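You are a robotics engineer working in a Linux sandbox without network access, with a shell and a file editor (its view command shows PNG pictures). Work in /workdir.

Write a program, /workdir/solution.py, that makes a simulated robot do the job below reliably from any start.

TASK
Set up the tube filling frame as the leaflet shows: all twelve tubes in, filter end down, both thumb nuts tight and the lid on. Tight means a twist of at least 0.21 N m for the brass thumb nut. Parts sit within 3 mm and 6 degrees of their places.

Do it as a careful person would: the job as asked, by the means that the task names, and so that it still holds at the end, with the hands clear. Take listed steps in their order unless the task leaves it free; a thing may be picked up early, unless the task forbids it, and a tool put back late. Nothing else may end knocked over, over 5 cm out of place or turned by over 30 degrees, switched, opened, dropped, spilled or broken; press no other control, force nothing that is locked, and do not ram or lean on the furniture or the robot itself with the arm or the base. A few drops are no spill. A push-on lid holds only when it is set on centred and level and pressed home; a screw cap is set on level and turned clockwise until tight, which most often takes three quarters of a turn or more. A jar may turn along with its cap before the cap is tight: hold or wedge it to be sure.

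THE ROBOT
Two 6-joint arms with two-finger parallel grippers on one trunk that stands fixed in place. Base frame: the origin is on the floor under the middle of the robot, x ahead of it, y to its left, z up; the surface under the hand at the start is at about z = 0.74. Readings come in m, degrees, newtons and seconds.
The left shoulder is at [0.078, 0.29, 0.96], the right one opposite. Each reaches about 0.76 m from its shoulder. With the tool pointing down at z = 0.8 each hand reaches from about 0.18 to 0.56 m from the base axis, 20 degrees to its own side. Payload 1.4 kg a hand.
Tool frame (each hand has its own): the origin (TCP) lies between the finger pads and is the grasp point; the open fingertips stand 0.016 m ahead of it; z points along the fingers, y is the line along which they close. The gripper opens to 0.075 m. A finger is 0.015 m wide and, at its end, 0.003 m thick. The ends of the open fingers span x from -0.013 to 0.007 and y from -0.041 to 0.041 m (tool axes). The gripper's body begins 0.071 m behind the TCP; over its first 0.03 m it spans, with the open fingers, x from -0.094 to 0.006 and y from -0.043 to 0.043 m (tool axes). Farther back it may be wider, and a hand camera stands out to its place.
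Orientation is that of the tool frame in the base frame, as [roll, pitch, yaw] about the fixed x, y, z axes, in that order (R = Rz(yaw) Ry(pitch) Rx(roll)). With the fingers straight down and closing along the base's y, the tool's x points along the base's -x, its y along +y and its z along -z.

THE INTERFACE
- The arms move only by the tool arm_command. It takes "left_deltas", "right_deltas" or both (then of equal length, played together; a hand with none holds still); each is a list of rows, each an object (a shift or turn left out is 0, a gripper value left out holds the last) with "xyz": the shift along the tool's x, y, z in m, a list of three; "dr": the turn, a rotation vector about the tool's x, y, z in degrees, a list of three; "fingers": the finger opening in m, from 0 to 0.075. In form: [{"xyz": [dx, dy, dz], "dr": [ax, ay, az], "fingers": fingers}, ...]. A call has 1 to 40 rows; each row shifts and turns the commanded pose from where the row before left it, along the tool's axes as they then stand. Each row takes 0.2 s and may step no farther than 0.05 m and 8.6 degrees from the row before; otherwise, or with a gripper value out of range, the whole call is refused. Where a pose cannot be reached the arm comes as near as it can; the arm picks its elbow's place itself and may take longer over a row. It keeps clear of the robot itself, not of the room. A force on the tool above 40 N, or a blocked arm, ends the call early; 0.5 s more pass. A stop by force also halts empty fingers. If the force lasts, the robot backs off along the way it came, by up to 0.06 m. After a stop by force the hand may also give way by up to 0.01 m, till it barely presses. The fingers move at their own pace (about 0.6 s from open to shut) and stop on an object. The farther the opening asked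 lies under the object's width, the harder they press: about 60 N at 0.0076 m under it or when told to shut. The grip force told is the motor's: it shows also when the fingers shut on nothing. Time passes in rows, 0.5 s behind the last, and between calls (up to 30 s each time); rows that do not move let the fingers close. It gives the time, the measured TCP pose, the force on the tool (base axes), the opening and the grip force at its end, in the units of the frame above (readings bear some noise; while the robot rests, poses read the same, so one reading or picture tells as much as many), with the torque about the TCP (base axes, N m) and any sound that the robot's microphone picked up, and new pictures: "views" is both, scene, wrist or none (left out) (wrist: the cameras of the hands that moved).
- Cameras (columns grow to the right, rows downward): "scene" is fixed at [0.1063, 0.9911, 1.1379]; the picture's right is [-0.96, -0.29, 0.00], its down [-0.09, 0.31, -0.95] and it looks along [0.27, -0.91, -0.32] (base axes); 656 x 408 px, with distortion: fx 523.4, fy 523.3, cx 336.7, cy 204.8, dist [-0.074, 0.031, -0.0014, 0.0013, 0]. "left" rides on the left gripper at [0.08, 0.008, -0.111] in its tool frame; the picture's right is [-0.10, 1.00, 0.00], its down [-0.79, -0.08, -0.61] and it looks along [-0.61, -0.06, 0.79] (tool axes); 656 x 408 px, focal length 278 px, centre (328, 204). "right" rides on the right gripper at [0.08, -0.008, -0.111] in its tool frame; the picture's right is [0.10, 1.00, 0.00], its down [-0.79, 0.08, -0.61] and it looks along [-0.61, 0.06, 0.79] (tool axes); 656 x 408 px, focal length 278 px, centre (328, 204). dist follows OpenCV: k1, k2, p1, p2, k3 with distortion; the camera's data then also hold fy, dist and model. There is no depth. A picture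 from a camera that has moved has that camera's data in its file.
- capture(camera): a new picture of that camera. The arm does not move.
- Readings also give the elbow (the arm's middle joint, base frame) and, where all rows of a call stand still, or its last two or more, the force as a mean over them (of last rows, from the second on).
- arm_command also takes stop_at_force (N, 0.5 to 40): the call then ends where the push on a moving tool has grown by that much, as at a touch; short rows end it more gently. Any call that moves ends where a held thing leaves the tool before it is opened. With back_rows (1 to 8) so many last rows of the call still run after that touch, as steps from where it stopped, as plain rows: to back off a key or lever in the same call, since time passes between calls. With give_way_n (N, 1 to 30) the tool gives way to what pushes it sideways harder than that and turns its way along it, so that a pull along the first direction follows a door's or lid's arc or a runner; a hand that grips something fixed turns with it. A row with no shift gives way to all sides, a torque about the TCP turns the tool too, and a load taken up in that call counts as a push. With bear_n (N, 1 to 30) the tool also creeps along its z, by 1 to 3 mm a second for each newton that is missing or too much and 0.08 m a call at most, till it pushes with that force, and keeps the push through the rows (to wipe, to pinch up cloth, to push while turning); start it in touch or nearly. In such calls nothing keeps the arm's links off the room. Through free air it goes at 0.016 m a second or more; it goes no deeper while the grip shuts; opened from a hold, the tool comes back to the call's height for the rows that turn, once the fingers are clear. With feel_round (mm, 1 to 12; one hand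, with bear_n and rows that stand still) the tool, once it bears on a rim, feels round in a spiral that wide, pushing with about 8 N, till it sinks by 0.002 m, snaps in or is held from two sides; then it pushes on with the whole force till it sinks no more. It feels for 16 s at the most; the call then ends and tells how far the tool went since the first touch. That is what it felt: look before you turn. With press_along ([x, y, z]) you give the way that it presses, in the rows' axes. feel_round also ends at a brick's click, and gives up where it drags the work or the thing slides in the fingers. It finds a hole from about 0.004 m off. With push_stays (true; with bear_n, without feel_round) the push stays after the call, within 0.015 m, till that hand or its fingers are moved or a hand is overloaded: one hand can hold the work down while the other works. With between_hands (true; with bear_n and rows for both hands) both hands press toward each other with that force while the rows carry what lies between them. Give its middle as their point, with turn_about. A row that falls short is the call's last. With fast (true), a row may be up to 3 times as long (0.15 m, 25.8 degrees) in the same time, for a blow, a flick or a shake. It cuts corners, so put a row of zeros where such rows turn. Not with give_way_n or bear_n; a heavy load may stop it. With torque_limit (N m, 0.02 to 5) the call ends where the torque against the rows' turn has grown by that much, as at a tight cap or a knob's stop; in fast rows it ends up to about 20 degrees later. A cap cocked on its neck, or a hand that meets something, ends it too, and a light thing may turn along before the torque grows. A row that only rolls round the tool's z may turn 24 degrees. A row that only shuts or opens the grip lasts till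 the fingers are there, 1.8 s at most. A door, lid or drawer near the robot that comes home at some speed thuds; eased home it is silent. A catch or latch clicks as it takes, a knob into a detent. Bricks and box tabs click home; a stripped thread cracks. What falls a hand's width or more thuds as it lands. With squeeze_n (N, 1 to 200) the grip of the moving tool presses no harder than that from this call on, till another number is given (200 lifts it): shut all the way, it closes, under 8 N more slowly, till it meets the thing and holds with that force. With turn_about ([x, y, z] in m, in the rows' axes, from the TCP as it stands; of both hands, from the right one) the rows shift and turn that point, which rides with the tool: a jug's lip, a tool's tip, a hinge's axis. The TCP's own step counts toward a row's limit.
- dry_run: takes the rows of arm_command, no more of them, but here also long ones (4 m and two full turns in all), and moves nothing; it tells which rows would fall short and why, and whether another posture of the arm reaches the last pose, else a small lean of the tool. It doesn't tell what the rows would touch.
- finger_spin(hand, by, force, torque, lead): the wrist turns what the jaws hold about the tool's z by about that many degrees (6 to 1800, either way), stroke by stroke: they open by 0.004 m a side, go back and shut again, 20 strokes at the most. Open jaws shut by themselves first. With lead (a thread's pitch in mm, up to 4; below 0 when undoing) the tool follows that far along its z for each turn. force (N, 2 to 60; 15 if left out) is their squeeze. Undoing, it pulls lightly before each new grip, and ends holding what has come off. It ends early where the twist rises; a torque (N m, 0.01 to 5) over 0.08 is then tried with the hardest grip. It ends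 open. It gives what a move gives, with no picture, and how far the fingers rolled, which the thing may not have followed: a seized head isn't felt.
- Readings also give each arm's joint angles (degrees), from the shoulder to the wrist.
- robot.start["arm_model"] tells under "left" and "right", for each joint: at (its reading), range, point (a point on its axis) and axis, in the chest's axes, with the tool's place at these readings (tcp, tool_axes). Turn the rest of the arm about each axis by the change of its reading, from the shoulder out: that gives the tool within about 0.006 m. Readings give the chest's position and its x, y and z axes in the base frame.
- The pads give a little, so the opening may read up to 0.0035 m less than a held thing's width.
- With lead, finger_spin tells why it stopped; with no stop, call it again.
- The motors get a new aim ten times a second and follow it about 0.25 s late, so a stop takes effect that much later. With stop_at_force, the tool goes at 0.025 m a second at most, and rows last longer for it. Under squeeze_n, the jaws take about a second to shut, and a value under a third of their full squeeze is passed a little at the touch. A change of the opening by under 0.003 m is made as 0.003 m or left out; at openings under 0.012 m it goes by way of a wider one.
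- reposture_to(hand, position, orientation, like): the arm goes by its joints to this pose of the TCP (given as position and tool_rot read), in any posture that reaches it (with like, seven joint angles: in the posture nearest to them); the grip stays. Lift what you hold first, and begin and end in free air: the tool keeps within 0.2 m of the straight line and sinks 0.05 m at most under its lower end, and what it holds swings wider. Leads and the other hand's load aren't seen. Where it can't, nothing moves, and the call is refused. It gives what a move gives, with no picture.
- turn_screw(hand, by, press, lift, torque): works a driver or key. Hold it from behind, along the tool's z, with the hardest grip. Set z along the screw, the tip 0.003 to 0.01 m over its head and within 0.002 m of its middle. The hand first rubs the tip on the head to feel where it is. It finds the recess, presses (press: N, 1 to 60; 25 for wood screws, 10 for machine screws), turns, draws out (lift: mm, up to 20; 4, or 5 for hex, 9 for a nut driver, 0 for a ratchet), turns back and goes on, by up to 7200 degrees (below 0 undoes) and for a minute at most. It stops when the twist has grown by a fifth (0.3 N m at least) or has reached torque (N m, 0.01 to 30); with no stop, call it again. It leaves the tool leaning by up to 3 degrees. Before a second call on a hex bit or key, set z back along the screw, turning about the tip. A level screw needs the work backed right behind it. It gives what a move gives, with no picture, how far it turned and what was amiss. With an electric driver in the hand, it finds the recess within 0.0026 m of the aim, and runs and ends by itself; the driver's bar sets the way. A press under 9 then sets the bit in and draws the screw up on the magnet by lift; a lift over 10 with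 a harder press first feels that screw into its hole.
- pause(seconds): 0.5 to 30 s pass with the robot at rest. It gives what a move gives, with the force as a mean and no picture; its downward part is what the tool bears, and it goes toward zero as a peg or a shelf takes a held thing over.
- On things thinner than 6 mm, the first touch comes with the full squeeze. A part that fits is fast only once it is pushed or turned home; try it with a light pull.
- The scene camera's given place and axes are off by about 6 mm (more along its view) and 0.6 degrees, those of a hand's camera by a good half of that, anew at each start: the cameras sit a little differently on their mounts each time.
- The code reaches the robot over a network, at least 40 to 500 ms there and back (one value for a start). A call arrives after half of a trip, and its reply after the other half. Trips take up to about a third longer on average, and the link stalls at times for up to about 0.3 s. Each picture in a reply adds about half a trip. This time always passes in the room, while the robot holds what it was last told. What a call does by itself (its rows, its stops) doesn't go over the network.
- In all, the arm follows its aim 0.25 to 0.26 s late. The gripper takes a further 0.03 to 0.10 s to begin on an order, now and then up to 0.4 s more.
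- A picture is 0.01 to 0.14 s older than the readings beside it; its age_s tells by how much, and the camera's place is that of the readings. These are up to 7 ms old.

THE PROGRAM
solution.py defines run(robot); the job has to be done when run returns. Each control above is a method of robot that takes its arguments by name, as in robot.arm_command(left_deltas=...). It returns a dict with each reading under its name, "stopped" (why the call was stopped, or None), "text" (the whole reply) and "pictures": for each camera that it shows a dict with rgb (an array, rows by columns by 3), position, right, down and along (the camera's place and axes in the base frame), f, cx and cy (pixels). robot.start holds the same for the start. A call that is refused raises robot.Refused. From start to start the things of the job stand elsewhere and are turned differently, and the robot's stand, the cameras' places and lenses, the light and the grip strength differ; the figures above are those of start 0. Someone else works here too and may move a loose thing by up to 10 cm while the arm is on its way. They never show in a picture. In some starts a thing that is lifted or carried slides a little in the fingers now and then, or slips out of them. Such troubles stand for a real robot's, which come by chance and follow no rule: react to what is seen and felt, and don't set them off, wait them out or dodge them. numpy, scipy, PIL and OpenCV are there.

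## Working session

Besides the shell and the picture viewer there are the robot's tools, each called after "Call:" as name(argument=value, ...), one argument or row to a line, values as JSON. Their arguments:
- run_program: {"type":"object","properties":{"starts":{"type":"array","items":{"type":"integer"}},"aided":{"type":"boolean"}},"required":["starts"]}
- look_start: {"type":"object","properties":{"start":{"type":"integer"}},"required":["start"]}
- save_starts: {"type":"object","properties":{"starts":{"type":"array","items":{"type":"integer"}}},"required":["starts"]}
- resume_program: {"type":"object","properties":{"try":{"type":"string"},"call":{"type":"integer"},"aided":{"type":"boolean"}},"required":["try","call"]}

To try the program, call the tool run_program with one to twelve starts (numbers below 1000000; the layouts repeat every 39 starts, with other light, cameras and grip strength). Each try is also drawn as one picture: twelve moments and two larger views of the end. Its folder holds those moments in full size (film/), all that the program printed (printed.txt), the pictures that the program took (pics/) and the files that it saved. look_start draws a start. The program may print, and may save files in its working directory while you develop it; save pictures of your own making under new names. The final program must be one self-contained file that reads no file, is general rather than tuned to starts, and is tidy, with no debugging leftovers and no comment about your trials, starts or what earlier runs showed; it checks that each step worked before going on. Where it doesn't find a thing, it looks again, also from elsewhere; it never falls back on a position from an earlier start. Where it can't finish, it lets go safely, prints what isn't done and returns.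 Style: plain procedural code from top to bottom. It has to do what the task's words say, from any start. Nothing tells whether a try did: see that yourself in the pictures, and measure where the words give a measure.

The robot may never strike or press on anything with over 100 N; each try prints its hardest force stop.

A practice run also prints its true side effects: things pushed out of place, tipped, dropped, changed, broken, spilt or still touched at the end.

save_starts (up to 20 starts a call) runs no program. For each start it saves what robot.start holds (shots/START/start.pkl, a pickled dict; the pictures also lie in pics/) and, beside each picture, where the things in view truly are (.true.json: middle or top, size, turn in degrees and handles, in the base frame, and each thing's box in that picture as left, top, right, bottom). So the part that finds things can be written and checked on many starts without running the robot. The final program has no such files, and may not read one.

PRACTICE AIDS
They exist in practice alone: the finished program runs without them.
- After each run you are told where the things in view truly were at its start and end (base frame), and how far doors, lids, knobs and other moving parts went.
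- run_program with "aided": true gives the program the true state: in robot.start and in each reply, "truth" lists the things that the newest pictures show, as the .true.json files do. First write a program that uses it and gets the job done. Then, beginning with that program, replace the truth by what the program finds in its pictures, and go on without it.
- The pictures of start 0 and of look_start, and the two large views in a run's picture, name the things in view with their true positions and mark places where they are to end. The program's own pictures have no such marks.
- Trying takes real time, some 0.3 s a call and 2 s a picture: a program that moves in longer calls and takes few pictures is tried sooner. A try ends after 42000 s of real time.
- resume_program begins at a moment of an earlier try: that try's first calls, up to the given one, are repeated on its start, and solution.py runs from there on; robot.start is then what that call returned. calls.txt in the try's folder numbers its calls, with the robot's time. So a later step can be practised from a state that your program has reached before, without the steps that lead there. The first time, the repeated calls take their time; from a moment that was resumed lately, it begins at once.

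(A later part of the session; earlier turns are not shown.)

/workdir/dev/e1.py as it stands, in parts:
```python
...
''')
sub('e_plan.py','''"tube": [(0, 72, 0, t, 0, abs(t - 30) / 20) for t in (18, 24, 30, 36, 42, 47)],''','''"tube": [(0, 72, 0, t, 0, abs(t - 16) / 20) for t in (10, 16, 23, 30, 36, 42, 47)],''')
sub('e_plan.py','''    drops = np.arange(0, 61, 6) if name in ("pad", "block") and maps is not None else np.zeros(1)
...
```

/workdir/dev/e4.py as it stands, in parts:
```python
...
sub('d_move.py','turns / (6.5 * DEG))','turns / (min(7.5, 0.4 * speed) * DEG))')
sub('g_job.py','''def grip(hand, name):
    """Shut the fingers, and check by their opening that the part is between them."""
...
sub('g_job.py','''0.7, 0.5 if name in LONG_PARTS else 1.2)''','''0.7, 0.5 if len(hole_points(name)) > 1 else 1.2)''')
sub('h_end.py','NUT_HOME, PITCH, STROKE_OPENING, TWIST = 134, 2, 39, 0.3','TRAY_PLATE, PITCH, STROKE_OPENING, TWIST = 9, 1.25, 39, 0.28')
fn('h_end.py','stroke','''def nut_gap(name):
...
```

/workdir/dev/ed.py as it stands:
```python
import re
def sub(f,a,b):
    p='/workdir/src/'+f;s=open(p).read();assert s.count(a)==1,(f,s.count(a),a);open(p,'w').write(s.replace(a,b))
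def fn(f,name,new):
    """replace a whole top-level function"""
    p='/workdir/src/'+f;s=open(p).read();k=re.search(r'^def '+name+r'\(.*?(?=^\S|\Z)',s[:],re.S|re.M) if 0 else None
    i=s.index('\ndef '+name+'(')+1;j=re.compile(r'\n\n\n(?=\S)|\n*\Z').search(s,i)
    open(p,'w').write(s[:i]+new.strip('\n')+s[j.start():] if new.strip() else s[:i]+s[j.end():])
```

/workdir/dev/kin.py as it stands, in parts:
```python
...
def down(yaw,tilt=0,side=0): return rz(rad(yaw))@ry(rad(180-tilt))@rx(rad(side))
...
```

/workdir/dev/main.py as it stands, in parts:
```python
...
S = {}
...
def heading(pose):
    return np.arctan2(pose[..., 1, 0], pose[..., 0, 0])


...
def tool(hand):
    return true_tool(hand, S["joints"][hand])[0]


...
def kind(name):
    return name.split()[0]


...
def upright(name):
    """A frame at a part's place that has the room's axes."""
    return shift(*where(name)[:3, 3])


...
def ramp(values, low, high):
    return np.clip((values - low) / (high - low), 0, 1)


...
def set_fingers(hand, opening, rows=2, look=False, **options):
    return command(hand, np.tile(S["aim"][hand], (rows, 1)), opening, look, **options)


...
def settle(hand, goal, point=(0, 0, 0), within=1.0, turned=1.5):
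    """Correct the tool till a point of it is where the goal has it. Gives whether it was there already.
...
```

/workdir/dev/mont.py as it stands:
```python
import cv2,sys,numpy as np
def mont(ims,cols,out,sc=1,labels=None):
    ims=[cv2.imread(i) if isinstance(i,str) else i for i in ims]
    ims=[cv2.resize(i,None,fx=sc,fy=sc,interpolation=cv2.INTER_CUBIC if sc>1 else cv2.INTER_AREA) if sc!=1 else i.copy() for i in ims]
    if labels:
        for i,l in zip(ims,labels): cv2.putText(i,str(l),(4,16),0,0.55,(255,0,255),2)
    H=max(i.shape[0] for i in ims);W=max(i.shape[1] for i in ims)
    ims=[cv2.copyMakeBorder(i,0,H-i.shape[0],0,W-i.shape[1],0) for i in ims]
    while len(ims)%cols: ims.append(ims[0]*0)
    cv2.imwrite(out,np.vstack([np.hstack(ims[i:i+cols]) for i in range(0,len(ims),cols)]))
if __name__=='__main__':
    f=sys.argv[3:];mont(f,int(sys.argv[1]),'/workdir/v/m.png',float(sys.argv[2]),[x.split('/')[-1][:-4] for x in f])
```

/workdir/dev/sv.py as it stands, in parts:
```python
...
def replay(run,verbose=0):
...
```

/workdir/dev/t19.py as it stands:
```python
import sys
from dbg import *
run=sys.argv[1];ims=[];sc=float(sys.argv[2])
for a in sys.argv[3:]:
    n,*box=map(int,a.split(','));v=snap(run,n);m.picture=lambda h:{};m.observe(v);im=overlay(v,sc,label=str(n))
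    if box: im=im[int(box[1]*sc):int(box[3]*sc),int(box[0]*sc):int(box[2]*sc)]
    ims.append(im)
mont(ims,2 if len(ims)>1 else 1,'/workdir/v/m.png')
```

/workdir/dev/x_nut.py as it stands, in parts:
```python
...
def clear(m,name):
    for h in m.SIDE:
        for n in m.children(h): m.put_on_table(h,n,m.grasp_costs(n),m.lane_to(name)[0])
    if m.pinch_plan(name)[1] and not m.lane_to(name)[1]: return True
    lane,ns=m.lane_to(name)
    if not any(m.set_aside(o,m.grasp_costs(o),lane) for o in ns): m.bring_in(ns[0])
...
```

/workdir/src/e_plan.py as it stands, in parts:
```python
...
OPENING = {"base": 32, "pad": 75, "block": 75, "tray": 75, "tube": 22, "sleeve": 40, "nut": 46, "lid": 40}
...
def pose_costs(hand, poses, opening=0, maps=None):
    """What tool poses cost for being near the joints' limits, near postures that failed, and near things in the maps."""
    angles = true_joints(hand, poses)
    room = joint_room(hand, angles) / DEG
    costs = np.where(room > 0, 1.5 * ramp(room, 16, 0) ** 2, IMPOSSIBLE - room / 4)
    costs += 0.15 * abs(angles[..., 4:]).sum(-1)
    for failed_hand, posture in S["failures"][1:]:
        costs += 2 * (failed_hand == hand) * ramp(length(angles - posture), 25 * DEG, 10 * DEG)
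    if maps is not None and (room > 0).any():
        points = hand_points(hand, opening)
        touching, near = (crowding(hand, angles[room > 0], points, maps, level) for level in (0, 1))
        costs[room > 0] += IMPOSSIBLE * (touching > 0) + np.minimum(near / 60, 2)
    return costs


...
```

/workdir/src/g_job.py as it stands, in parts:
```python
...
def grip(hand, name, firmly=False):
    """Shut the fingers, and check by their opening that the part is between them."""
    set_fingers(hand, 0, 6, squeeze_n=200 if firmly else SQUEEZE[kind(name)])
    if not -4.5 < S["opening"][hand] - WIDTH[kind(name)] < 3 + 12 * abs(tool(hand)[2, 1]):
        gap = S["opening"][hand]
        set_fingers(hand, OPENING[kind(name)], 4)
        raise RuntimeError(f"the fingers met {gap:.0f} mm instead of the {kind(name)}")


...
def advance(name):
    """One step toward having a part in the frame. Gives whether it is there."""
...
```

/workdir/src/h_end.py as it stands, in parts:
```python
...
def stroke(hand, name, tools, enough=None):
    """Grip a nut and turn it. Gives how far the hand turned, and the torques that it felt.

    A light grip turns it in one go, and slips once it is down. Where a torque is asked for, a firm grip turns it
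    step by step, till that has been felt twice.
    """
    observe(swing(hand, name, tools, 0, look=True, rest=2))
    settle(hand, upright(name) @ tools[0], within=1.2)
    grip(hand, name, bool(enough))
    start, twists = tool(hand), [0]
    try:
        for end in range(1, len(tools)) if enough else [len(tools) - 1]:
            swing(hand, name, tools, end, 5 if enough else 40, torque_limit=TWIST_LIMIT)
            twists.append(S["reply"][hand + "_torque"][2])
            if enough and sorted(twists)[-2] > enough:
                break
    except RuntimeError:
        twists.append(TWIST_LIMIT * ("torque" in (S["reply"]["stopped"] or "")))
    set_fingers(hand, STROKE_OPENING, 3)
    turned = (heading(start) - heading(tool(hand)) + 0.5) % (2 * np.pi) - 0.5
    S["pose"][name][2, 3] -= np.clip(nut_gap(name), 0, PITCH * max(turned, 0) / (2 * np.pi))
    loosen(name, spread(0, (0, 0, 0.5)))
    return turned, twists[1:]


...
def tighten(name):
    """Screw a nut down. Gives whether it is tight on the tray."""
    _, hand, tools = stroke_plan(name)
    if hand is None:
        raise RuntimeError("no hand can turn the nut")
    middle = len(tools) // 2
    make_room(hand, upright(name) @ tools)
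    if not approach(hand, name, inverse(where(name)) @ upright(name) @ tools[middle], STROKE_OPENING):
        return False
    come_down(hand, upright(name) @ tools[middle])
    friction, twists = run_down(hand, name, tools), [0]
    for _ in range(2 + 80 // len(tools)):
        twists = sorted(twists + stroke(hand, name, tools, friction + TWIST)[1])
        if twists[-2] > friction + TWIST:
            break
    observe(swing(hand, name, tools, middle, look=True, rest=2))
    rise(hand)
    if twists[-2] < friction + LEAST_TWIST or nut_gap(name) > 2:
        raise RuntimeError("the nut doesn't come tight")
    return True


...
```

```bash
cd /workdir/dev; export PYTHONPATH=.:$PYTHONPATH; python3 - <<'E'
import ed
ed.sub('e_plan.py','''    costs += 0.15 * abs(angles[..., 4:]).sum(-1)
''','''    costs += 0.15 * abs(angles[..., 4:]).sum(-1) + 1.5 * (room > 0) * ramp(angles[..., 2], 48 * DEG, 32 * DEG) ** 2
''')
ed.sub('g_job.py','''        gap = S["opening"][hand]
        set_fingers(hand, OPENING[kind(name)], 4)
''','''        gap = S["opening"][hand]
        S["doubted"].add(name)
        set_fingers(hand, OPENING[kind(name)], 4)
''')
ed.sub('h_end.py','''    settle(hand, upright(name) @ tools[0], within=1.2)
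    grip(hand, name, bool(enough))
''','''    for _ in range(3):
        settle(hand, upright(name) @ tools[0], within=1.2)
        if abs(upright(name) @ tools[0] - tool(hand))[2, 3] < 3:
            break
    grip(hand, name, bool(enough))
''')
ed.sub('h_end.py','''    """Screw a nut down. Gives whether it is tight on the tray."""
''','''    """Screw a nut down, first putting it back if it has come off. Gives whether it is tight on the tray."""
    if not advance(name):
        return False
''')
E
python3 -c "import build"; grep -n "^def ramp" -A4 ../src/*.py; cat ../src/c_space.py | sed -n 1,94p
```

```text
../src/b_see.py:35:def ramp(values, low, high):
../src/b_see.py-36-    return np.clip((values - low) / (high - low), 0, 1)
../src/b_see.py-37-
../src/b_see.py-38-
../src/b_see.py-39-def colour_maps(hand, rgb):
# ---------------------------------------------------------------- free space

CELL, GRID_CORNER, GRID_SHAPE = 2.0, np.array([-100.0, -800.0]), (550, 850)
GRID = np.dstack([*(GRID_CORNER[:, None, None] + CELL * np.indices(GRID_SHAPE)), np.zeros(GRID_SHAPE)])
# margins sideways and upward: for grasps, for narrow ways, for wide ways, and round the centres of the arm's balls
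MARGINS = ((4, 0.9), (12, 12), (24, 25), (56, 55))
SMALL_PARTS_TOP = 60
HAND_BALLS = np.array([(-44, 0, -120, 45), (-45, 0, -60, 68), (-12, 0, -10, 45), (45, 0, -120, 25), (88, 0, -120, 25)])
BALL_RADII = np.r_[[radius for _, _, radius in ARM_BALLS], HAND_BALLS[:, 3]]


def cells(points):
    index = ((points[..., :2] - GRID_CORNER) / CELL + 0.5).astype(int)
    return index[..., 0].clip(0, GRID_SHAPE[0] - 1), index[..., 1].clip(0, GRID_SHAPE[1] - 1)


def distance_from(mask):
    return CELL * cv2.distanceTransform((~mask).astype(np.uint8), cv2.DIST_L2, 5)


def lattice(low, high, spacing):
    """Points on the faces of a box."""
    axes = [np.linspace(a, b, int(np.ceil((b - a) / spacing)) + 1) for a, b in zip(low, high)]
    points = np.stack(np.meshgrid(*axes), -1).reshape(-1, 3)
    return points[((points == low) | (points == high)).any(1)]


def solid_points(solid):
    form, _, x, y, half_x, half_y, bottom, top = solid
    if form != "rod":
        return lattice((x - half_x, y - half_y, bottom), (x + half_x, y + half_y, top), 14)
    return np.array([(x + half_x * np.cos(a), y + half_y * np.sin(a), z) for a in np.arange(12) * np.pi / 6
                     for z in np.linspace(bottom, top, 4)])


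PART_POINTS = {part: [solid_points(solid) for solid in solids] for part, solids in SOLIDS.items()}
BODY_POINTS = np.vstack([lattice(low, high, 11) for low, high in HAND_BOXES])
FINGER_POINTS = np.array([(x, y, z) for z in (16, 12, 8, 3, -2, -8, -14, -21, -29, -37, -45, -53, -61)
                          for front, back, thickness in [[np.interp(-z, -FINGER[:, 0], row) for row in FINGER.T[1:]]]
                          for x in np.linspace(back, front, 2 + int((front - back) / 9)) for y in (0, thickness)])


def hand_points(hand, opening):
    finger = FINGER_POINTS + (0, opening / 2, 0)
    return np.vstack([finger, finger * (1, -1, 1), BODY_POINTS * (1, SIDE[hand], 1)])


def part_points(name):
    """Points on a part and on all that it carries, in its own frame."""
    return np.vstack(PART_POINTS[kind(name)] + [apply(S["pose"][child], part_points(child)) for child in children(name)])


def carrier(name):
    """The hand that carries a part, or None."""
    return name if name is None or name in SIDE else carrier(S["parent"][name])


def part_heights(names):
    heights = np.zeros(GRID_SHAPE, np.float32)
    shapes = [apply(where(name), points) for name in names for points in PART_POINTS[kind(name)]]
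    for points in sorted(shapes, key=lambda shape: shape[:, 2].max()):
        hull = cv2.convexHull(((points[:, :2] - GRID_CORNER)[:, ::-1] * 16 / CELL).round().astype(np.int32))
        cv2.fillConvexPoly(heights, hull, float(points[:, 2].max()), shift=4)
    return heights


def standing(skip=()):
    return [name for name in S["pose"] if carrier(name) is None and name not in skip]


def with_robot(heights):
    x, y = GRID[..., 0], GRID[..., 1]
    return np.where(x > 170, heights, np.where((x < 100) & (abs(y) < 70), 900, 150)).astype(np.float32)


def map_table(views):
    """Find the bare table by its wood. What stands behind it is taken to be tall, the more so the farther back."""
    votes, chances = np.zeros((2,) + GRID_SHAPE)
    for view in views:
        points = apply(inverse(view["camera"]), GRID)
        index = pixel_index(view, project(view, points))
        seen = (points[..., 2] > 50) & (length(points) < 2.8 * view["camera"][2, 3]) & ~known_pixels(view, ())[index]
        votes += seen & (view["maps"][WOOD][index] > 0.6)
        chances += seen
    wood = (votes > 0.3 * chances) | (distance_from(part_heights(standing()) > 0) < 12)
    wood = distance_from(distance_from(distance_from(wood) > 3) > 12) < 9
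    contours = cv2.findContours(wood.astype(np.uint8), cv2.RETR_EXTERNAL, cv2.CHAIN_APPROX_NONE)[0]
    bare = cv2.fillPoly(np.zeros(GRID_SHAPE, np.uint8), [max(contours, key=cv2.contourArea)], 1) > 0
    behind = ~bare & (bare.cumsum(0) > 0)
    aside = ~bare.any(0)
    heights = np.where(behind, np.minimum(100 + 2.5 * distance_from(~behind), 300), 110 * aside)
    S.update(ground=with_robot(heights), inland=distance_from(~bare) - distance_from(bare), chances=chances)
```

```bash
cd /workdir; for s in 268 237 250 256 270 722; do echo "== $s"; grep -E "RAISE|LOST| search | locate " runs/045_start$s/trace.txt | cut -c1-120; done; grep -E " !" runs/045_start*/trace.txt | sed 's/.*  ! //' | cut -c1-70 | sed 's/[0-9]\+/N/g' | sort | uniq -c | sort -rn | head
```

```text
== 268
c419 p169 t877    RAISE the tray doesn't sit in the hand as it should
c648 p229 t1556     RAISE the fingers met 0 mm instead of the lid
== 237
c75 p28 t210     locate pad
c459 p189 t977    RAISE the nut doesn't sit in the hand as it should
c487 p200 t1036     RAISE the nut doesn't sit in the hand as it should
== 250
c704 p251 t1733    RAISE stopped in row 5 (left hand): the held thing left the tool; the comman
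c706 p251 t1735   search lid
== 256
c47 p24 t160   locate rack
c171 p44 t452   locate block
c181 p46 t479    RAISE stopped in row 5 (left hand): the held thing left the tool; the comman
c183 p46 t482   search pad
c758 p249 t1614     locate tray
c760 p251 t1620      search tray
== 270
c668 p225 t1438     RAISE the fingers met 0 mm instead of the nut
c671 p226 t1443    locate nut 1
== 722
c17 p16 t69   search rack
c29 p28 t183    RAISE the rack is nowhere to be seen
c31 p28 t189   search rack
c43 p40 t275    RAISE the rack is nowhere to be seen
c45 p40 t284   search rack
c89 p57 t435     locate tray
      2 stopped in row N (left hand): the held thing left the tool; the comman
      2 right hand out of reach, approached as far as the arm can: row N (row 
      1 stopped in row N (right hand): the force on the tool passed its limit 
      1 heard: thud
```

```bash
cd /workdir/dev; export PYTHONPATH=.:$PYTHONPATH; sed -n 1,12p ../runs/045_start722/trace.txt | cut -c1-150; grep -n "detect\| = " ../runs/045_start722/trace.txt | sed -n 1,60p | awk '{printf "%s ", $2" "$4" "$5" "$6" "$7" "$8" "$9; if(NR%4==0)print ""}' | cut -c1-200; sed -n '/^def survey/,$p' ../src/d_move.py; python3 t19.py 045_start722 0.6 1 2 3 4 5 6 17 18 19
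```

```text
c17 p16 t69  persist <lambda>
c17 p16 t69   search rack
c18 p17 t104     see r 8 bad:  
c19 p18 t107     see r 6 bad:  
c19 p18 t107    detect (,) rack [480.  50.] 170 ()
c19 p18 t107     = 0
c20 p19 t112     see r 6 bad:  
c20 p19 t112    detect (,,) rack [480.  50.] 170 ()
c20 p19 t112     = 0
c21 p20 t120     see r 8 bad:  
c21 p20 t120    detect (,,,) rack [480.  50.] 220 ()
c21 p20 t120     = 0
p18 detect (,) rack [480. 50.] 170 p18 = 0     p19 detect (,,) rack [480. 50.] 170 p19 = 0     
p20 detect (,,,) rack [480. 50.] 220 p20 = 0     p21 detect (,,,) rack [480. 50.] 280 p21 = 0     
p22 detect ({}) tray [678.9 -95. ] p22 = 0     p22 detect (,,,) rack [480. 50.] 360 p22 = 0     
p23 detect (,,,) rack [480. 50.] 760 p23 = 0     p24 detect (,,,) rack [480. 50.] 760 p24 = 0     
p25 detect (,,,) rack [480. 50.] 760 p25 = 0     p26 detect (,,,) rack [480. 50.] 760 p26 = 0     
p27 detect ({}) tray [678.6 -95.1] 130 p27 = 0     p27 detect (,,,) rack [480. 50.] 760 p27 = 0     
p28 detect (,,,) rack [480. 50.] 760 p28 = 0     p30 detect ({}) tray [678.6 -95.2] 130 p30 = 0     
p30 detect (,) rack [480. 50.] 170 p30 = 0     p31 detect ({}) tray [678.6 -95.2] 130 p31 = 0     
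p31 detect (,,) rack [480. 50.] 170 p31 = 0     p32 detect ({}) tray [678.5 -95.2] 130 p32 = 0     
p32 detect (,,,) rack [480. 50.] 220 p32 = 0     p33 detect (,,,) rack [480. 50.] 280 p33 = 0     
p34 detect ({}) tray [678.5 -95.2] 130 p34 = 0     p34 detect (,,,) rack [480. 50.] 360 p34 = 0     
p35 detect ({}) tray [678.5 -95.2] 130 p35 = 0     p35 detect (,,,) rack [480. 50.] 760 p35 = 0     
p36 detect (,,,) rack [480. 50.] 760 p36 = 0     p37 detect (,,,) rack [480. 50.] 760 p37 = 0     
p38 detect (,,,) rack [480. 50.] 760 p38 = 0     p39 detect (,,,) rack [480. 50.] 760 p39 = 0     
p40 detect (,,,) rack [480. 50.] 760 p40 = 0     p42 detect (,) rack [480. 50.] 170 p42 = 0     
def survey():
    """Look over the table with both hands, find all parts and learn the errors of the arms."""
    S["ground"] = with_robot(160)
    for hand in SIDE:
        fit(make_view(hand, S["robot"].start["pictures"][hand]), hand)
    for hand in SIDE:
        fit(set_fingers(hand, 0, 5, look=True, squeeze_n=10), hand)
    prior, views = remember(), []
    park("right")
    for hand, side in SIDE.items():
        for x, y, z, yaw, tilt, lean in SURVEY[::side]:
            views.append(travel(hand, pointing(x, side * y, z, side * yaw, tilt, side * lean), look=True))
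        park(hand)
    for number, play in enumerate((8, 4, 1, 1)):
        S["fits"].clear()
        for view in views:
            age_filter(view["hand"], np.inf, play)
            fit_all(view, S["pose"])
            for name in missing():
                if name in ("block", "pad", "lid", "base") and number < 3:
                    note_camera(view)
                    detect([view], name)
            note_camera(view)
        if number == 2:
            map_table(views)
            for name, _ in itertools.product(missing(), range(3)):
                if name not in S["pose"]:
                    detect(views, name)
        else:
            solve_afresh(views, prior, max(1, play / 2))
    map_table(views)
    for name in children(None)[:1]:
        pin_room(name)

Traceback (most recent call last):
  File "/workdir/dev/t19.py", line 5, in <module>
    n,*box=map(int,a.split(','));v=snap(run,n);m.picture=lambda h:{};m.observe(v);im=overlay(v,sc,label=str(n))
                                                                     ~~~~~~~~~^^^
  File "/workdir/dev/main.py", line 1757, in observe
    if 0 <= max(-1 if share is None else share for share in view["shares"].values()) < SURE:
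            ~~~^^^^^^^^^^^^^^^^^^^^^^^^^^^^^^^^^^^^^^^^^^^^^^^^^^^^^^^^^^^^^^^^^^^^^
ValueError: max() iterable argument is empty
```

View /workdir/v/m.png

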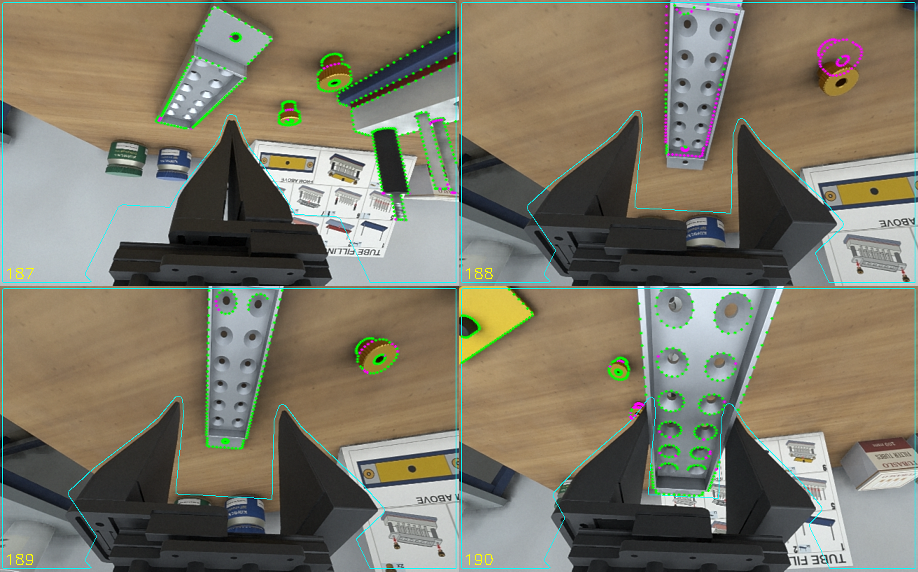

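```bash
cd /workdir/dev; export PYTHONPATH=.:$PYTHONPATH; sed -n '/^def colour_maps/,/^def make_view/p' ../src/b_see.py; sed -n '/^def candidates\|^def detect\|^def blob/,$p' ../src/b_see.py | head -150; grep -n "^def " ../src/b_see.py | tr '\n' ' '; python3 - <<'E'
import cv2,numpy as np
im=[cv2.resize(cv2.imread(f'/workdir/runs/045_start722/snap/{n:03d}.png'),None,fx=.75,fy=.75,interpolation=cv2.INTER_AREA) for n in range(5,11)]
cv2.imwrite('/workdir/v/m.png',np.vstack([np.hstack(im[:3]),np.hstack(im[3:])]))
E
```

```text
def colour_maps(hand, rgb):
    """How well each pixel fits each colour, judged against the wood of the table."""
    logs = np.log(cv2.GaussianBlur(rgb, (0, 0), 0.7) + 8)
    tones = np.stack([logs[..., 0] - logs[..., 1], logs[..., 1] - logs[..., 2], logs[..., 1]], -1)
    few = tones[::3, ::3].reshape(-1, 3)
    for window in (0.11, 0.07, 0.05):
        wood = (abs(few[:, :2] - S["wood"][hand][:2]).max(1) < window) & (few[:, 2] > 4.2)
        if wood.mean() > 0.03:
            S["wood"][hand] = np.median(few[wood], 0)
    red, yellow, light = np.moveaxis(tones - S["wood"][hand].astype(np.float32), -1, 0)
    blue, cold = ramp(-yellow, 0.38, 0.5), ramp(-red - yellow, 0.16, 0.34)
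    glare = ramp(yellow - red, 0.04, 0.16) * ramp(light, 0.2, 0.35)
    brass = np.maximum(ramp(yellow, 0.16, 0.42), glare)
    return np.array([ramp(np.hypot(red, 0.75 * yellow), 0.17, 0.09) * ramp(light, -1.0, -0.7), blue,
                     ramp(red - yellow, 0.25, 0.55), brass, brass * ramp(light, -0.3, 0.05),
                     ramp(red + yellow, 0.1, 0.5), cold * (1 - blue) * ramp(light, -0.65, -0.3),
                     cold * (1 - blue) * ramp(light, -0.9, -0.5),
                     ramp(-light, 0.3, 0.7) * (1 - blue) * ramp(red, 0.25, 0.1), ramp(light, -1.2, 0.8),
                     np.zeros_like(red)], np.float16)


def project(view, points):
    """Pixels of points given in the camera's frame."""
    return view["focal"] * points[..., :2] / np.maximum(points[..., 2:], 5) + view["centre"]


def robot_mask(view):
    """The pixels that the robot hides, and the picture's border."""
    mask = np.ones(view["rgb"].shape[:2], np.uint8)
    mask[4:-4, 4:-4] = 0
    to_camera = inverse(true_camera(view)[0])
    for hand in SIDE:
        pieces = apply(to_camera @ tool(hand), hand_pieces(hand, S["opening"][hand]))
        for piece in pieces[pieces[..., 2].min(1) > 15]:
            outline = cv2.convexHull(project(view, piece).round().astype(np.int32))
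            cv2.fillConvexPoly(mask, outline, 1)
            cv2.polylines(mask, [outline], True, 1, 7)
    other = OTHER[view["hand"]]
    for centre, (_, _, radius) in zip(apply(to_camera, arm_balls(other, S["joints"][other])), ARM_BALLS):
        if centre[2] > 2 * radius:
            cv2.circle(mask, project(view, centre).astype(int), int(view["focal"] * radius / centre[2]), 1, -1)
    return mask > 0


def make_view(hand, picture):
def candidates(views, name, near, radius):
    """Likely poses of a part on the table by its colour, best first. The rack is known by its tubes."""
    if name == "rack" and not children(name):
        return []
    if name == "rack":
        places = np.array([S["pose"][tube][:2, 3] for tube in children(name)])
        pattern = tube_probes(places, [(x, y) for x in (-112, -96, -64, -32, 0, 32, 64, 96, 112) for y in (-18, 18)])
    else:
        pattern = probes(name) + (0.6,)
    masks, spots = [known_pixels(view, family(name)) for view in views], []
    for view, mask in zip(views, masks):
        camera, (rows, columns) = view["camera"], np.nonzero((view["maps"][pattern[0]] > 0.6) & ~mask)
        rays = np.c_[(np.c_[columns, rows] - view["centre"]) / view["focal"], np.ones(len(rows))] @ camera[:3, :3].T
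        hits = camera[:2, 3] + rays[:, :2] * (camera[2, 3] - pattern[1][:, 2].mean()) / np.maximum(-rays[:, 2:], 1e-3)
        spots.append(hits[(length(hits - near) < radius) & (length(hits - camera[:2, 3]) < 2.2 * camera[2, 3])])
    spots = np.vstack(spots)
    if S["inland"] is not None:
        spots = spots[S["inland"][cells(spots)] > (0 if name == "rack" else -35)]
    spots = np.unique((spots / 4).round() @ (1, 1j)) * 4
    if len(spots) < 4:
        return []
    random = S["random"]
    spots = np.c_[spots.real, spots.imag, np.zeros(len(spots))]
    if name == "rack":
        single = tube_probes([(0, 0)], [(-11, 0), (11, 0), (0, -11), (0, 11)])
        spots = spots[np.argsort(-colour_score(views, masks, spots, *single))[:80]]
    tries = spots[random.integers(len(spots), size=8000)] + random.uniform(-np.pi, np.pi, (8000, 1)) * (0, 0, 1)
    if name == "rack":
        tries[:, :2] = (flat(*tries.T) @ shift(*-places[random.integers(len(places), size=8000)].T))[:, :2, 3]
    for width in (12, 8, 5, 3, 2, 1, 0):
        score = colour_score(views, masks, tries, *pattern)
        order, best = np.argsort(-score), []
        while len(order) and len(best) < 8:
            best.append(order[0])
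            order = order[length(tries[order, :2] - tries[order[0], :2]) > 25]
        result = [flat(*tries[i]) for i in best if score[i] > max(0.35, 0.8 * score.max())]
        noise = random.normal(size=(60 * len(best), 3)) * (width, width, width / 70)
        tries = np.r_[tries[best], np.repeat(tries[best], 60, 0) + noise]
    if name == "rack" and result:
        result[1:1] = [result[0] @ shift(x) for x in (-32, 32, -64, 64)]
    return result[:7 if name == "rack" else 3]


def detect(views, name, near=(520, 50), radius=720, tipped=()):
    """Search pictures for a part on the table, upright or tipped in one of these ways, and take it into the filter."""
    best = (0, remember())
    if name == "rack" and name not in S["pose"]:
        set_pose(name, None, flat(-2000, 0), on_table(1, 1))
        for tube, (x, y) in zip(TUBES, RACK_HOLES):
            set_pose(tube, name, where(name) @ shift(x, y, 6), spread((0.3, 0.3, 1), 0.3))
    prepared = remember()
    for rest, pose in itertools.product([np.eye(4), *tipped], candidates(views, name, near, radius)):
        lying = rest[2, 2] < 1
        if lying and best[0] > 0.85:
            break
        set_pose(name, None, pose @ rest, on_table(12 if lying else 3, 6 if len(views) == 1 else 4))
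        nearest = sorted(views, key=lambda view: length(view["camera"][:3, 3] - pose[:3, 3]))
        shares = []
        for view in nearest:
            if len(views) > 1:
                revisit(view)
            shares += [fit(view, member) for member in family(name)[::-1]]
        share = np.mean([each for each in shares if each is not None] or [0]) - 0.05 * lying
        if share > max(best[0], 0.7 if name == "rack" else 0.78 if len(views) == 1 else 0.55):
            best = (share, remember())
        S.update({key: value.copy() for key, value in prepared.items()})
    S.update(best[1])
    return best[0]


14:def corners(low, high): 18:def hand_pieces(hand, opening): 27:def arm_balls(hand, angles): 35:def ramp(values, low, high): 39:def colour_maps(hand, rgb): 60:def project(view, points): 65:def robot_mask(view): 83:def make_view(hand, picture): 92:def note_camera(view): 96:def pixel_index(view, pixels): 101:def edge_table(part): 134:def face_table(part): 149:def occluders(camera): 161:def hidden(blockers, points, owners): 170:def edge_rows(name, eye): 201:def outline(view, name, pose, blockers): 220:def sample(image, pixels): 225:def find_edges(view, line, reach): 246:def relative(view, name): 253:def coarse_step(view, lines, pose, covariance): 278:def match(view, name, pose, covariance, step, blockers, reaches): 300:def fitting_share(line, fitting): 308:def fit(view, name, needed=0.6, search=False): 338:def shrink(cross, covariance, information): 343:def revisit(view): 349:def solve_afresh(views, prior, play): 374:def remember(): 378:def probes(name): 390:def tube_probes(places, gaps): 395:def known_pixels(view, skip): 410:def colour_score(views, masks, tries, colour, inside, around, wood_share=0.0): 426:def candidates(views, name, near, radius): 469:def detect(views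, name, near=(520, 50), radius=720, tipped=()): 
```

View /workdir/v/m.png

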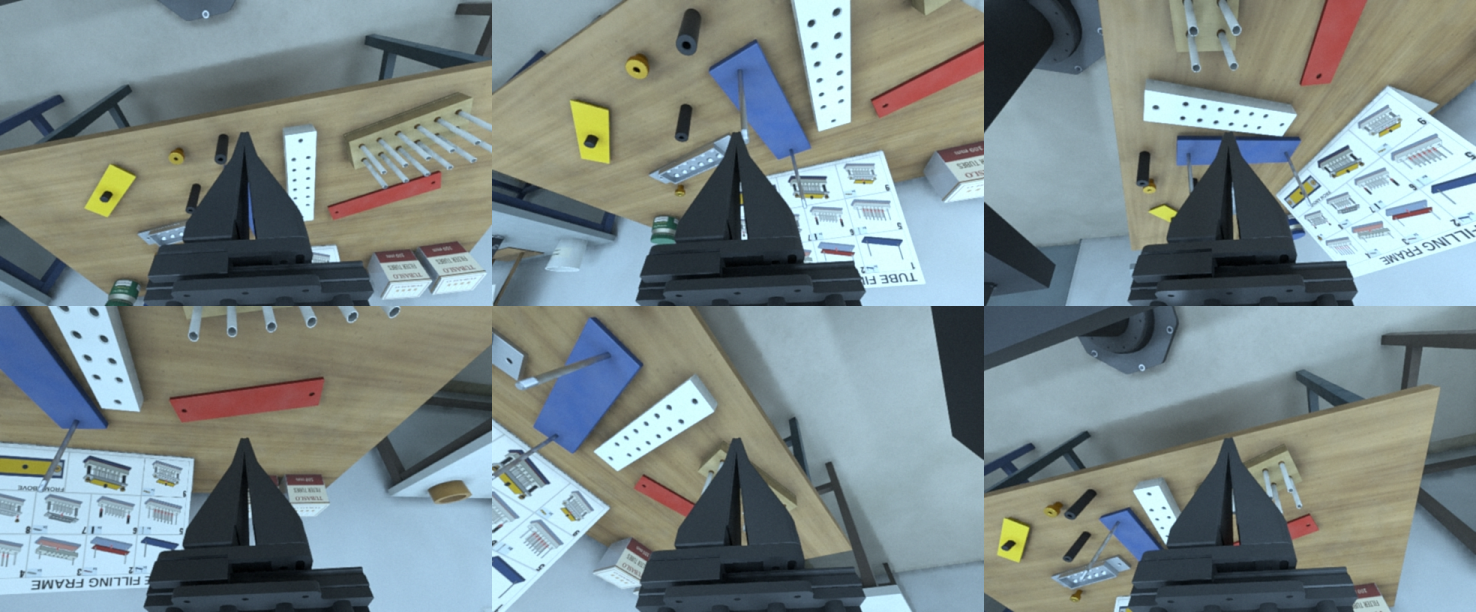

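```bash
cd /workdir/dev; export PYTHONPATH=.:$PYTHONPATH; cat sv.py; sed -n '/^def probes/,/^def candidates/p' ../src/b_see.py; sed -n '/^def snap/,/^def [a-z]*(/p' dbg.py; grep -n "^SURVEY" -A4 ../src/d_move.py; grep -n "^def missing" -A4 ../src/*.py
```

```text
"""replay the survey of runs from their snaps: sv.py RUN.. (one run: overlays)"""
import sys,build,types
from dbg import *
def replay(run,verbose=0):
    loadstate(run,'snap/004.pkl');ds=[pickle.load(open(f'/workdir/runs/{run}/snap/{n:03d}.pkl','rb')) for n in range(4,17)]
    rgb=lambda n:cv2.imread(f'/workdir/runs/{run}/snap/{n:03d}.png')[...,::-1]
    loadstate(run,'snap/005.pkl');m.S['inland']=None;m.S.setdefault('doubted',set())
    it=iter(range(5,17))
    def travel(hand,goal,opening=None,look=False):
        n=next(it);d=ds[n-4];m.S['joints']=dict(d['S']['joints']);m.S['opening']=dict(d['S']['opening']);v=m.make_view(d['hand'],dict(d['pic'],rgb=rgb(n)));VS.append(v);return v
    VS=[];m.travel=travel;m.park=lambda h:0;m.set_fingers=lambda *a,**k:None
    m.S['robot']=types.SimpleNamespace(start=dict(pictures=dict(left=None,right=None)))
    mv,ft=m.make_view,m.fit
    m.make_view=lambda h,p:None if p is None else mv(h,p);m.fit=lambda v,*a,**k:None if v is None else ft(v,*a,**k)
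    t=time.time();m.survey();m.make_view,m.fit=mv,ft
    import harness
    err=[]
    for tr in ds[-1]['truth'] or []:
        k=harness.TRUE.get(tr['name'])
        if k in('base','pad','block','rack') and k in m.S['pose']: err.append(f"{k} {planar(k)[:2]-1000*np.array(tr['centre'][:2])}")
    print(run,f'{time.time()-t:.0f}s','missing',m.missing(),'rack',planar('rack') if 'rack' in m.S['pose'] else None,*err,flush=True);return VS
if __name__=='__main__':
    for run in sys.argv[1:]: VS=replay(run)
    if len(sys.argv)==2: mont([overlay(v) for v in VS[:6]],2,'/workdir/v/m.png')
def probes(name):
    """Points on a standing part's colour, and points round it (x, y, outward x and y, near and far height)."""
    _, colour, _, _, half_x, half_y, bottom, top = SOLIDS[kind(name)][0]
    xs, ys = (np.linspace(-1, 1, 2 + int(h / 12)) * max(0.62 * h, h - 6) if h > 5 else [0] for h in (half_x, half_y))
    inside = [(x, y, top - 1) for x in xs for y in ys]
    if top - bottom > 40:
        inside += [(0, 0, z) for z in np.linspace(5, top - 12, 6)]
    around = [(x, k * (half_y + 7), 0, k, 0, top) for x in xs for k in (-1, 1)]
    around += [(k * (half_x + 7), y, k, 0, 0, top) for y in ys for k in (-1, 1)]
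    return colour, np.array(inside), np.array(around)


def tube_probes(places, gaps):
    return (PALE, np.array([(x, y, z) for x, y in places for z in (45, 70, 98)]),
            np.array([(x, y, 0, 0, 60, 60) for x, y in gaps]))


def known_pixels(view, skip):
    """The pixels that the robot or parts other than these hide."""
    mask = view["mask"].astype(np.uint8)
    to_camera = inverse(true_camera(view)[0])
    for name in S["pose"]:
        for _, _, x, y, half_x, half_y, bottom, top in SOLIDS[kind(name)] if name not in skip else ():
            box = corners((x - half_x, y - half_y, bottom), (x + half_x, y + half_y, top))
            box = apply(to_camera @ where(name), box)
            if box[:, 2].min() > 20:
                hull = cv2.convexHull(project(view, box).round().astype(np.int32))
                cv2.fillConvexPoly(mask, hull, 1)
                cv2.polylines(mask, [hull], True, 1, 2)
    return mask > 0


def colour_score(views, masks, tries, colour, inside, around, wood_share=0.0):
    """How well parts at these places (x, y, yaw) agree with the colours of the pictures."""
    poses, sums = flat(*tries.T).astype(np.float32), np.zeros((4, len(tries)))
    backs = inverse(poses)
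    for view, mask in zip(views, masks):
        seen_from = inverse(view["camera"]).astype(np.float32) @ poses
        facing = ((apply(backs, view["camera"][:3, 3])[:, None, :2] - around[:, :2]) * around[:, 2:4]).sum(2) > 0
        ring = np.dstack([np.tile(around[:, :2], (len(tries), 1, 1)), np.where(facing, around[:, 4], around[:, 5])])
        on, off = (pixel_index(view, project(view, apply(seen_from, points))) for points in (inside, ring))
        clear = (1 - view["maps"][colour][off]) * (1 - wood_share + wood_share * view["maps"][WOOD][off])
        weight = np.minimum(1, 400 / length(seen_from[:, :3, 3])) ** 3
        sums += weight * np.array([(view["maps"][colour][on] * ~mask[on]).mean(1), (~mask[on]).mean(1),
                                   (clear * ~mask[off]).mean(1), (~mask[off]).mean(1)])
    return sums[0] / (sums[1] + 0.4 * np.maximum(1 - sums[1], 0.3)) * (sums[2] + 0.06) / (sums[3] + 0.1)


def candidates(views, name, near, radius):
def snap(run,n):
    d=loadstate(run,f'snap/{n:03d}.pkl');return m.make_view(d['hand'],dict(d['pic'],rgb=cv2.imread(f'/workdir/runs/{run}/snap/{n:03d}.png')[...,::-1]))
COL=dict(base=(200,90,40),pad=(40,40,220),block=(255,255,255),rack=(90,160,210),tube=(0,0,0),sleeve=(20,20,20),tray=(170,170,170),nut=(0,150,200),lid=(0,230,255))
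def topview(label='',marks=()):
176:SURVEY = ((290, 130, 245, -5, 0, 0), (440, 110, 215, -20, 18, 0), (480, 330, 215, -70, 15, -12),
177-          (520, 380, 215, 15, 22, 0), (340, 230, 215, 60, 0, 10), (280, 440, 235, -10, -6, 0))
178-
179-
180-def fit_all(view, names):
../src/d_move.py:184:def missing():
../src/d_move.py-185-    return [name for name in PARTS[:10] if name not in S["pose"]]
../src/d_move.py-186-
../src/d_move.py-187-
../src/d_move.py-188-def pin_room(name):
```

```bash
cd /workdir/dev; export PYTHONPATH=.:$PYTHONPATH; cat > t78.py <<'E'
import sys,sv
from dbg import *
oc=m.candidates;od=m.detect;of=m.fit;on=[0]
def cand(views,name,*a):
    r=oc(views,name,*a)
    if name=='rack': print('cands',[np.r_[p[:2,3],np.degrees(m.heading(p))].round().tolist() for p in r])
    return r
sh=[]
def fit(v,n,*a,**k):
    r=of(v,n,*a,**k)
    if on[0]: sh.append((id(v),n,r))
    return r
def det(views,name,*a):
    on[0]=name=='rack';sh.clear();r=od(views,name,*a);on[0]=0
    if name=='rack':
        per=13*len(views)
        for c in range(len(sh)//per):
            s=sh[c*per:(c+1)*per];ok=[x[2] for x in s if x[2] is not None]
            print(' cand',c,'mean %.2f'%np.mean(ok or [0]),' '.join('%d:%.2f'%(len(o),np.mean(o)) for i in range(len(views)) for o in [[x[2] for x in s[i*13:i*13+13] if x[2] is not None]] if o))
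    return r
m.candidates,m.detect,m.fit=cand,det,fit
VS=sv.replay(sys.argv[1])
mont([np.repeat((VS[i]['maps'][m.PALE].astype(float)*255).astype(np.uint8)[...,None],3,2) for i in (0,2,5,7)],2,'/workdir/v/m.png')
print(m.S['wood'])
E
python3 t78.py 045_start722 2>&1 | cut -c1-250
```

```text
cands [[852.0, -109.0, 112.0], [864.0, -138.0, 112.0], [840.0, -79.0, 112.0], [876.0, -168.0, 112.0], [828.0, -49.0, 112.0], [865.0, -138.0, 113.0], [527.0, 108.0, -172.0]]
 cand 0 mean 0.28 13:0.30 13:0.27 13:0.27 1:0.44 13:0.24 1:0.35 4:0.35 1:0.19
 cand 1 mean 0.26 13:0.25 13:0.25 13:0.25 1:0.50 13:0.24 1:0.29 2:0.49 1:0.23
 cand 2 mean 0.29 12:0.31 13:0.27 13:0.31 13:0.24 2:0.36 6:0.36
 cand 3 mean 0.28 13:0.28 13:0.30 13:0.29 13:0.25 1:0.49 2:0.21 1:0.20
 cand 4 mean 0.33 10:0.36 13:0.30 13:0.37 12:0.27 4:0.24 1:0.25 6:0.45
 cand 5 mean 0.26 13:0.23 13:0.25 13:0.26 1:0.65 13:0.25 1:0.23 3:0.30 1:0.33
 cand 6 mean 0.23 12:0.24 2:0.00 11:0.18 12:0.21 6:0.21 2:0.17 13:0.20 9:0.33 9:0.30 12:0.23
cands [[852.0, -109.0, -67.0], [840.0, -79.0, -67.0], [865.0, -138.0, -67.0], [827.0, -50.0, -67.0], [877.0, -168.0, -67.0], [864.0, -139.0, 113.0], [838.0, -71.0, 103.0]]
 cand 0 mean 0.28 13:0.26 13:0.28 13:0.28 1:0.37 13:0.23 1:0.38 3:0.47 1:0.20
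 cand 1 mean 0.30 12:0.30 13:0.28 13:0.32 13:0.27 2:0.30 5:0.37
 cand 2 mean 0.27 13:0.24 13:0.27 13:0.29 1:0.60 13:0.25 1:0.33 3:0.31 1:0.24
 cand 3 mean 0.31 10:0.35 13:0.27 13:0.37 12:0.26 4:0.12 1:0.40 6:0.46
 cand 4 mean 0.26 13:0.24 13:0.28 13:0.25 13:0.25 1:0.45 2:0.17 1:0.25
 cand 5 mean 0.26 13:0.26 13:0.25 13:0.25 1:0.50 13:0.25 1:0.33 3:0.34 1:0.23
 cand 6 mean 0.28 11:0.28 13:0.27 13:0.33 1:0.30 13:0.23 3:0.20 6:0.29 1:0.40
cands [[850.0, -109.0, -69.0], [839.0, -79.0, -69.0], [861.0, -139.0, -69.0], [827.0, -49.0, -69.0], [873.0, -169.0, -69.0], [845.0, 55.0, -105.0], [864.0, -138.0, 113.0]]
 cand 0 mean 0.28 13:0.26 13:0.28 13:0.28 1:0.57 13:0.25 1:0.35 4:0.38 1:0.29
 cand 1 mean 0.29 12:0.31 13:0.26 13:0.33 13:0.24 2:0.32 6:0.29
 cand 2 mean 0.27 13:0.22 13:0.26 13:0.28 1:0.64 13:0.25 1:0.31 3:0.43 1:0.28
 cand 3 mean 0.32 10:0.37 12:0.29 13:0.36 12:0.24 4:0.26 1:0.35 7:0.39
 cand 4 mean 0.27 13:0.26 13:0.25 13:0.28 13:0.26 1:0.46 2:0.41 1:0.19
 cand 5 mean 0.35 6:0.46 12:0.25 3:0.33 12:0.39 6:0.37 6:0.35 5:0.23 8:0.43 1:0.50
 cand 6 mean 0.27 13:0.28 13:0.26 13:0.26 1:0.56 13:0.26 1:0.33 3:0.32 1:0.15
045_start722 41s missing ['rack'] rack None base [ 1.9 10. ] pad [-3.8 11.3] block [-0.6  9.4]
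{'left': array([0.2, 0.3, 5. ]), 'right': array([0.2, 0.3, 5. ], dtype=float32)}
```

View /workdir/v/m.png

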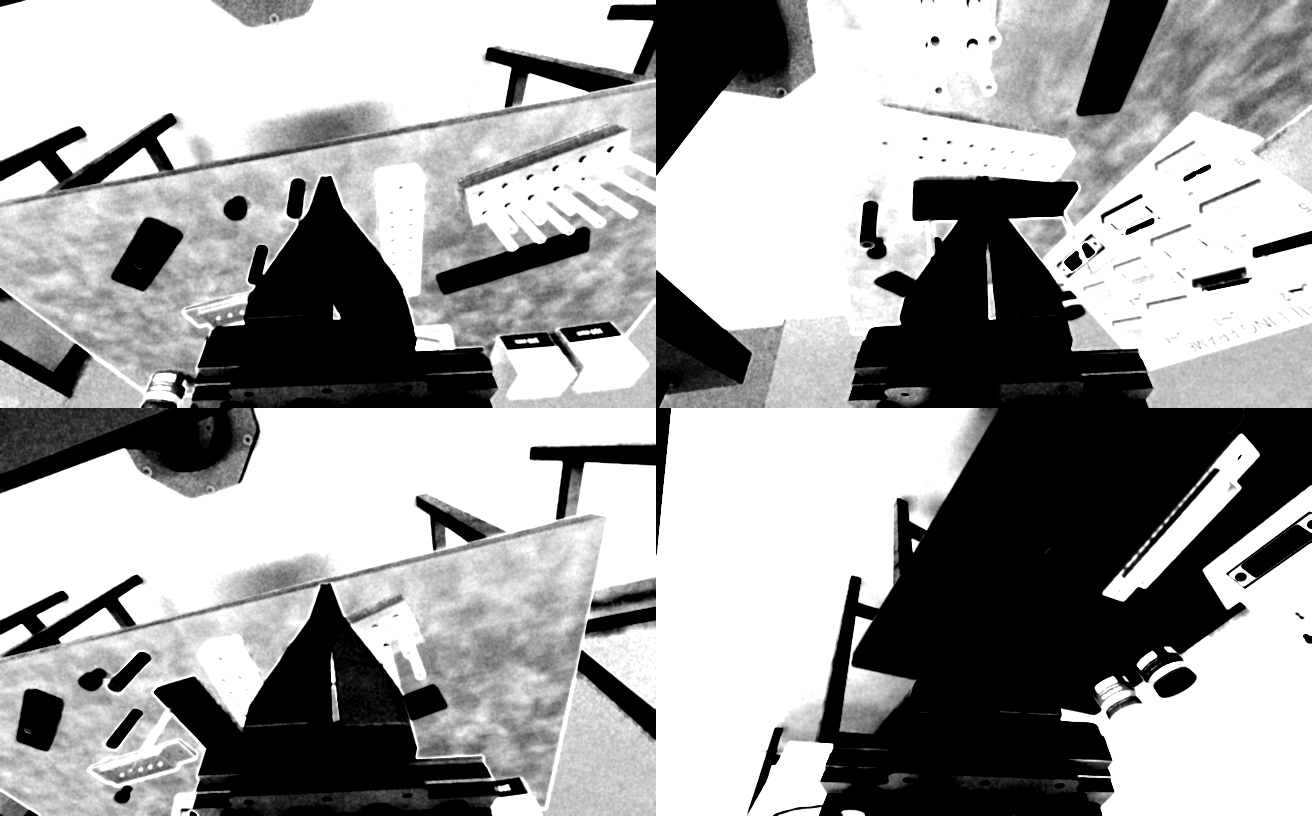

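```bash
cd /workdir/dev; export PYTHONPATH=.:$PYTHONPATH; grep -n "PALE" ../src/*.py | cut -c1-220; sed -n '/^def fit(/,/^def remember/p' ../src/b_see.py; sed -n '/^def pin_room/,/^def survey/p' ../src/d_move.py
```

```text
../src/a_core.py:208:WOOD, BLUE, RED, BRASS, YELLOW, CORK, PALE, PAPER, BLACK, LIGHT, ANY = range(11)
../src/a_core.py:218:    "block": [("box", PALE, 0, 0, 128, 28, 0.6, 30)],
../src/a_core.py:222:    "tray": [("plate", PALE, 0, 0, 127.8, 27.6, 0, 8.5)]
../src/a_core.py:223:    + [("wall", PALE, 0, y, 88, 1.4, 9, 22.4) for y in (-26.4, 26.4)]
../src/b_see.py:181:        table[table[:, 15] == PALE, 15] = PAPER
../src/b_see.py:391:    return (PALE, np.array([(x, y, z) for x, y in places for z in (45, 70, 98)]),
def fit(view, name, needed=0.6, search=False):
    """Correct the filter by one part in one picture. Gives the share of its edges that fit, None if it is hidden."""
    camera = true_camera(view)[0]
    pose, jacobian = relative(view, name)
    covariance = jacobian @ S["cov"] @ jacobian.T
    blockers = occluders(camera)
    line = outline(view, name, pose, blockers)
    view["weights"][name] = line["weight"].sum()
    if view["weights"][name] < 7:
        return None
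    step, reaches = np.zeros(6), (3.5, 2.5, 2)
    if name in SIDE:
        reaches = (18, 12, 7, 4, 2.5)
    elif search or np.percentile(((line["slopes"] @ covariance) * line["slopes"]).sum(1), 80) > 1.6 ** 2:
        lines = [outline(view, each, inverse(camera) @ where(each), blockers) for each in family(name)]
        step, reaches = coarse_step(view, lines, pose, covariance), (6, 5, 4, 3, 2)
        blockers = occluders(camera @ pose @ inverse(pose @ to_pose(step)))
    step, information, share = match(view, name, pose, covariance, step, blockers, reaches)
    precision = np.linalg.inv(covariance + 1e-12 * np.eye(6))
    if share < needed or step @ precision @ step > 40:
        return min(share, needed - 0.01)
    cross = S["cov"] @ jacobian.T
    shrink(cross, covariance, information)
    goal = pose @ to_pose(step)
    for _ in range(1 if length(step[3:]) < 2 else 3):
        correct(cross @ precision @ to_step(inverse(relative(view, name)[0]) @ goal))
    S["fits"][id(view), name] = (goal, information, precision @ step)
    return share


def shrink(cross, covariance, information):
    S["cov"] -= cross @ np.linalg.solve(np.eye(6) + information @ covariance, information) @ cross.T
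    S["cov"] = (S["cov"] + S["cov"].T) / 2


def revisit(view):
    """Give the filter the play that the arm had in an earlier picture."""
    age_filter(view["hand"], np.inf)
    S["arms"][ARM_SLOT[view["hand"]]][PLAY] = view["play"]


def solve_afresh(views, prior, play):
    """Run the filter anew over the fits made so far, about its present estimate, to rid it of early mistakes."""
    S["cov"][:] = 0
    S["cov"][:60, :60] = prior["cov"][:60, :60]
    for name in children(None):
        pose = where(name)
        set_pose(name, None, flat(pose[0, 3], pose[1, 3], heading(pose)), on_table(10, 30))
        for child in children(name):
            loosen(child, spread((0.3, 0.3, 1), 0.3))
    change = np.r_[prior["arms"] - S["arms"], np.zeros(6 * len(PARTS))]
    for view in views:
        slot = np.arange(60)[ARM_SLOT[view["hand"]]][PLAY]
        S["arms"][slot] = change[slot] = S["cov"][slot] = S["cov"][:, slot] = 0
        S["cov"][slot, slot] = (play * PLAY_SPREAD) ** 2
        for name in PARTS:
            if (id(view), name) in S["fits"]:
                goal, information, pull = S["fits"][id(view), name]
                pose, jacobian = relative(view, name)
                cross = S["cov"] @ jacobian.T
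                miss = pull + information @ (to_step(inverse(pose) @ goal) - jacobian @ change)
                change += cross @ np.linalg.solve(np.eye(6) + information @ jacobian @ cross, miss)
                shrink(cross, jacobian @ cross, information)
    correct(change)


def remember():
def pin_room(name):
    """Pictures tell only how things lie to each other. Take one part's pose as given, lest all drift off the map."""
    jacobian = where_with_jacobian(name)[1]
    cross = S["cov"] @ jacobian.T
    shrink(cross, jacobian @ cross, np.diag(spread((90, 90, 0.1), (0.7, 0.7, 100)) ** -2))


def survey():
```

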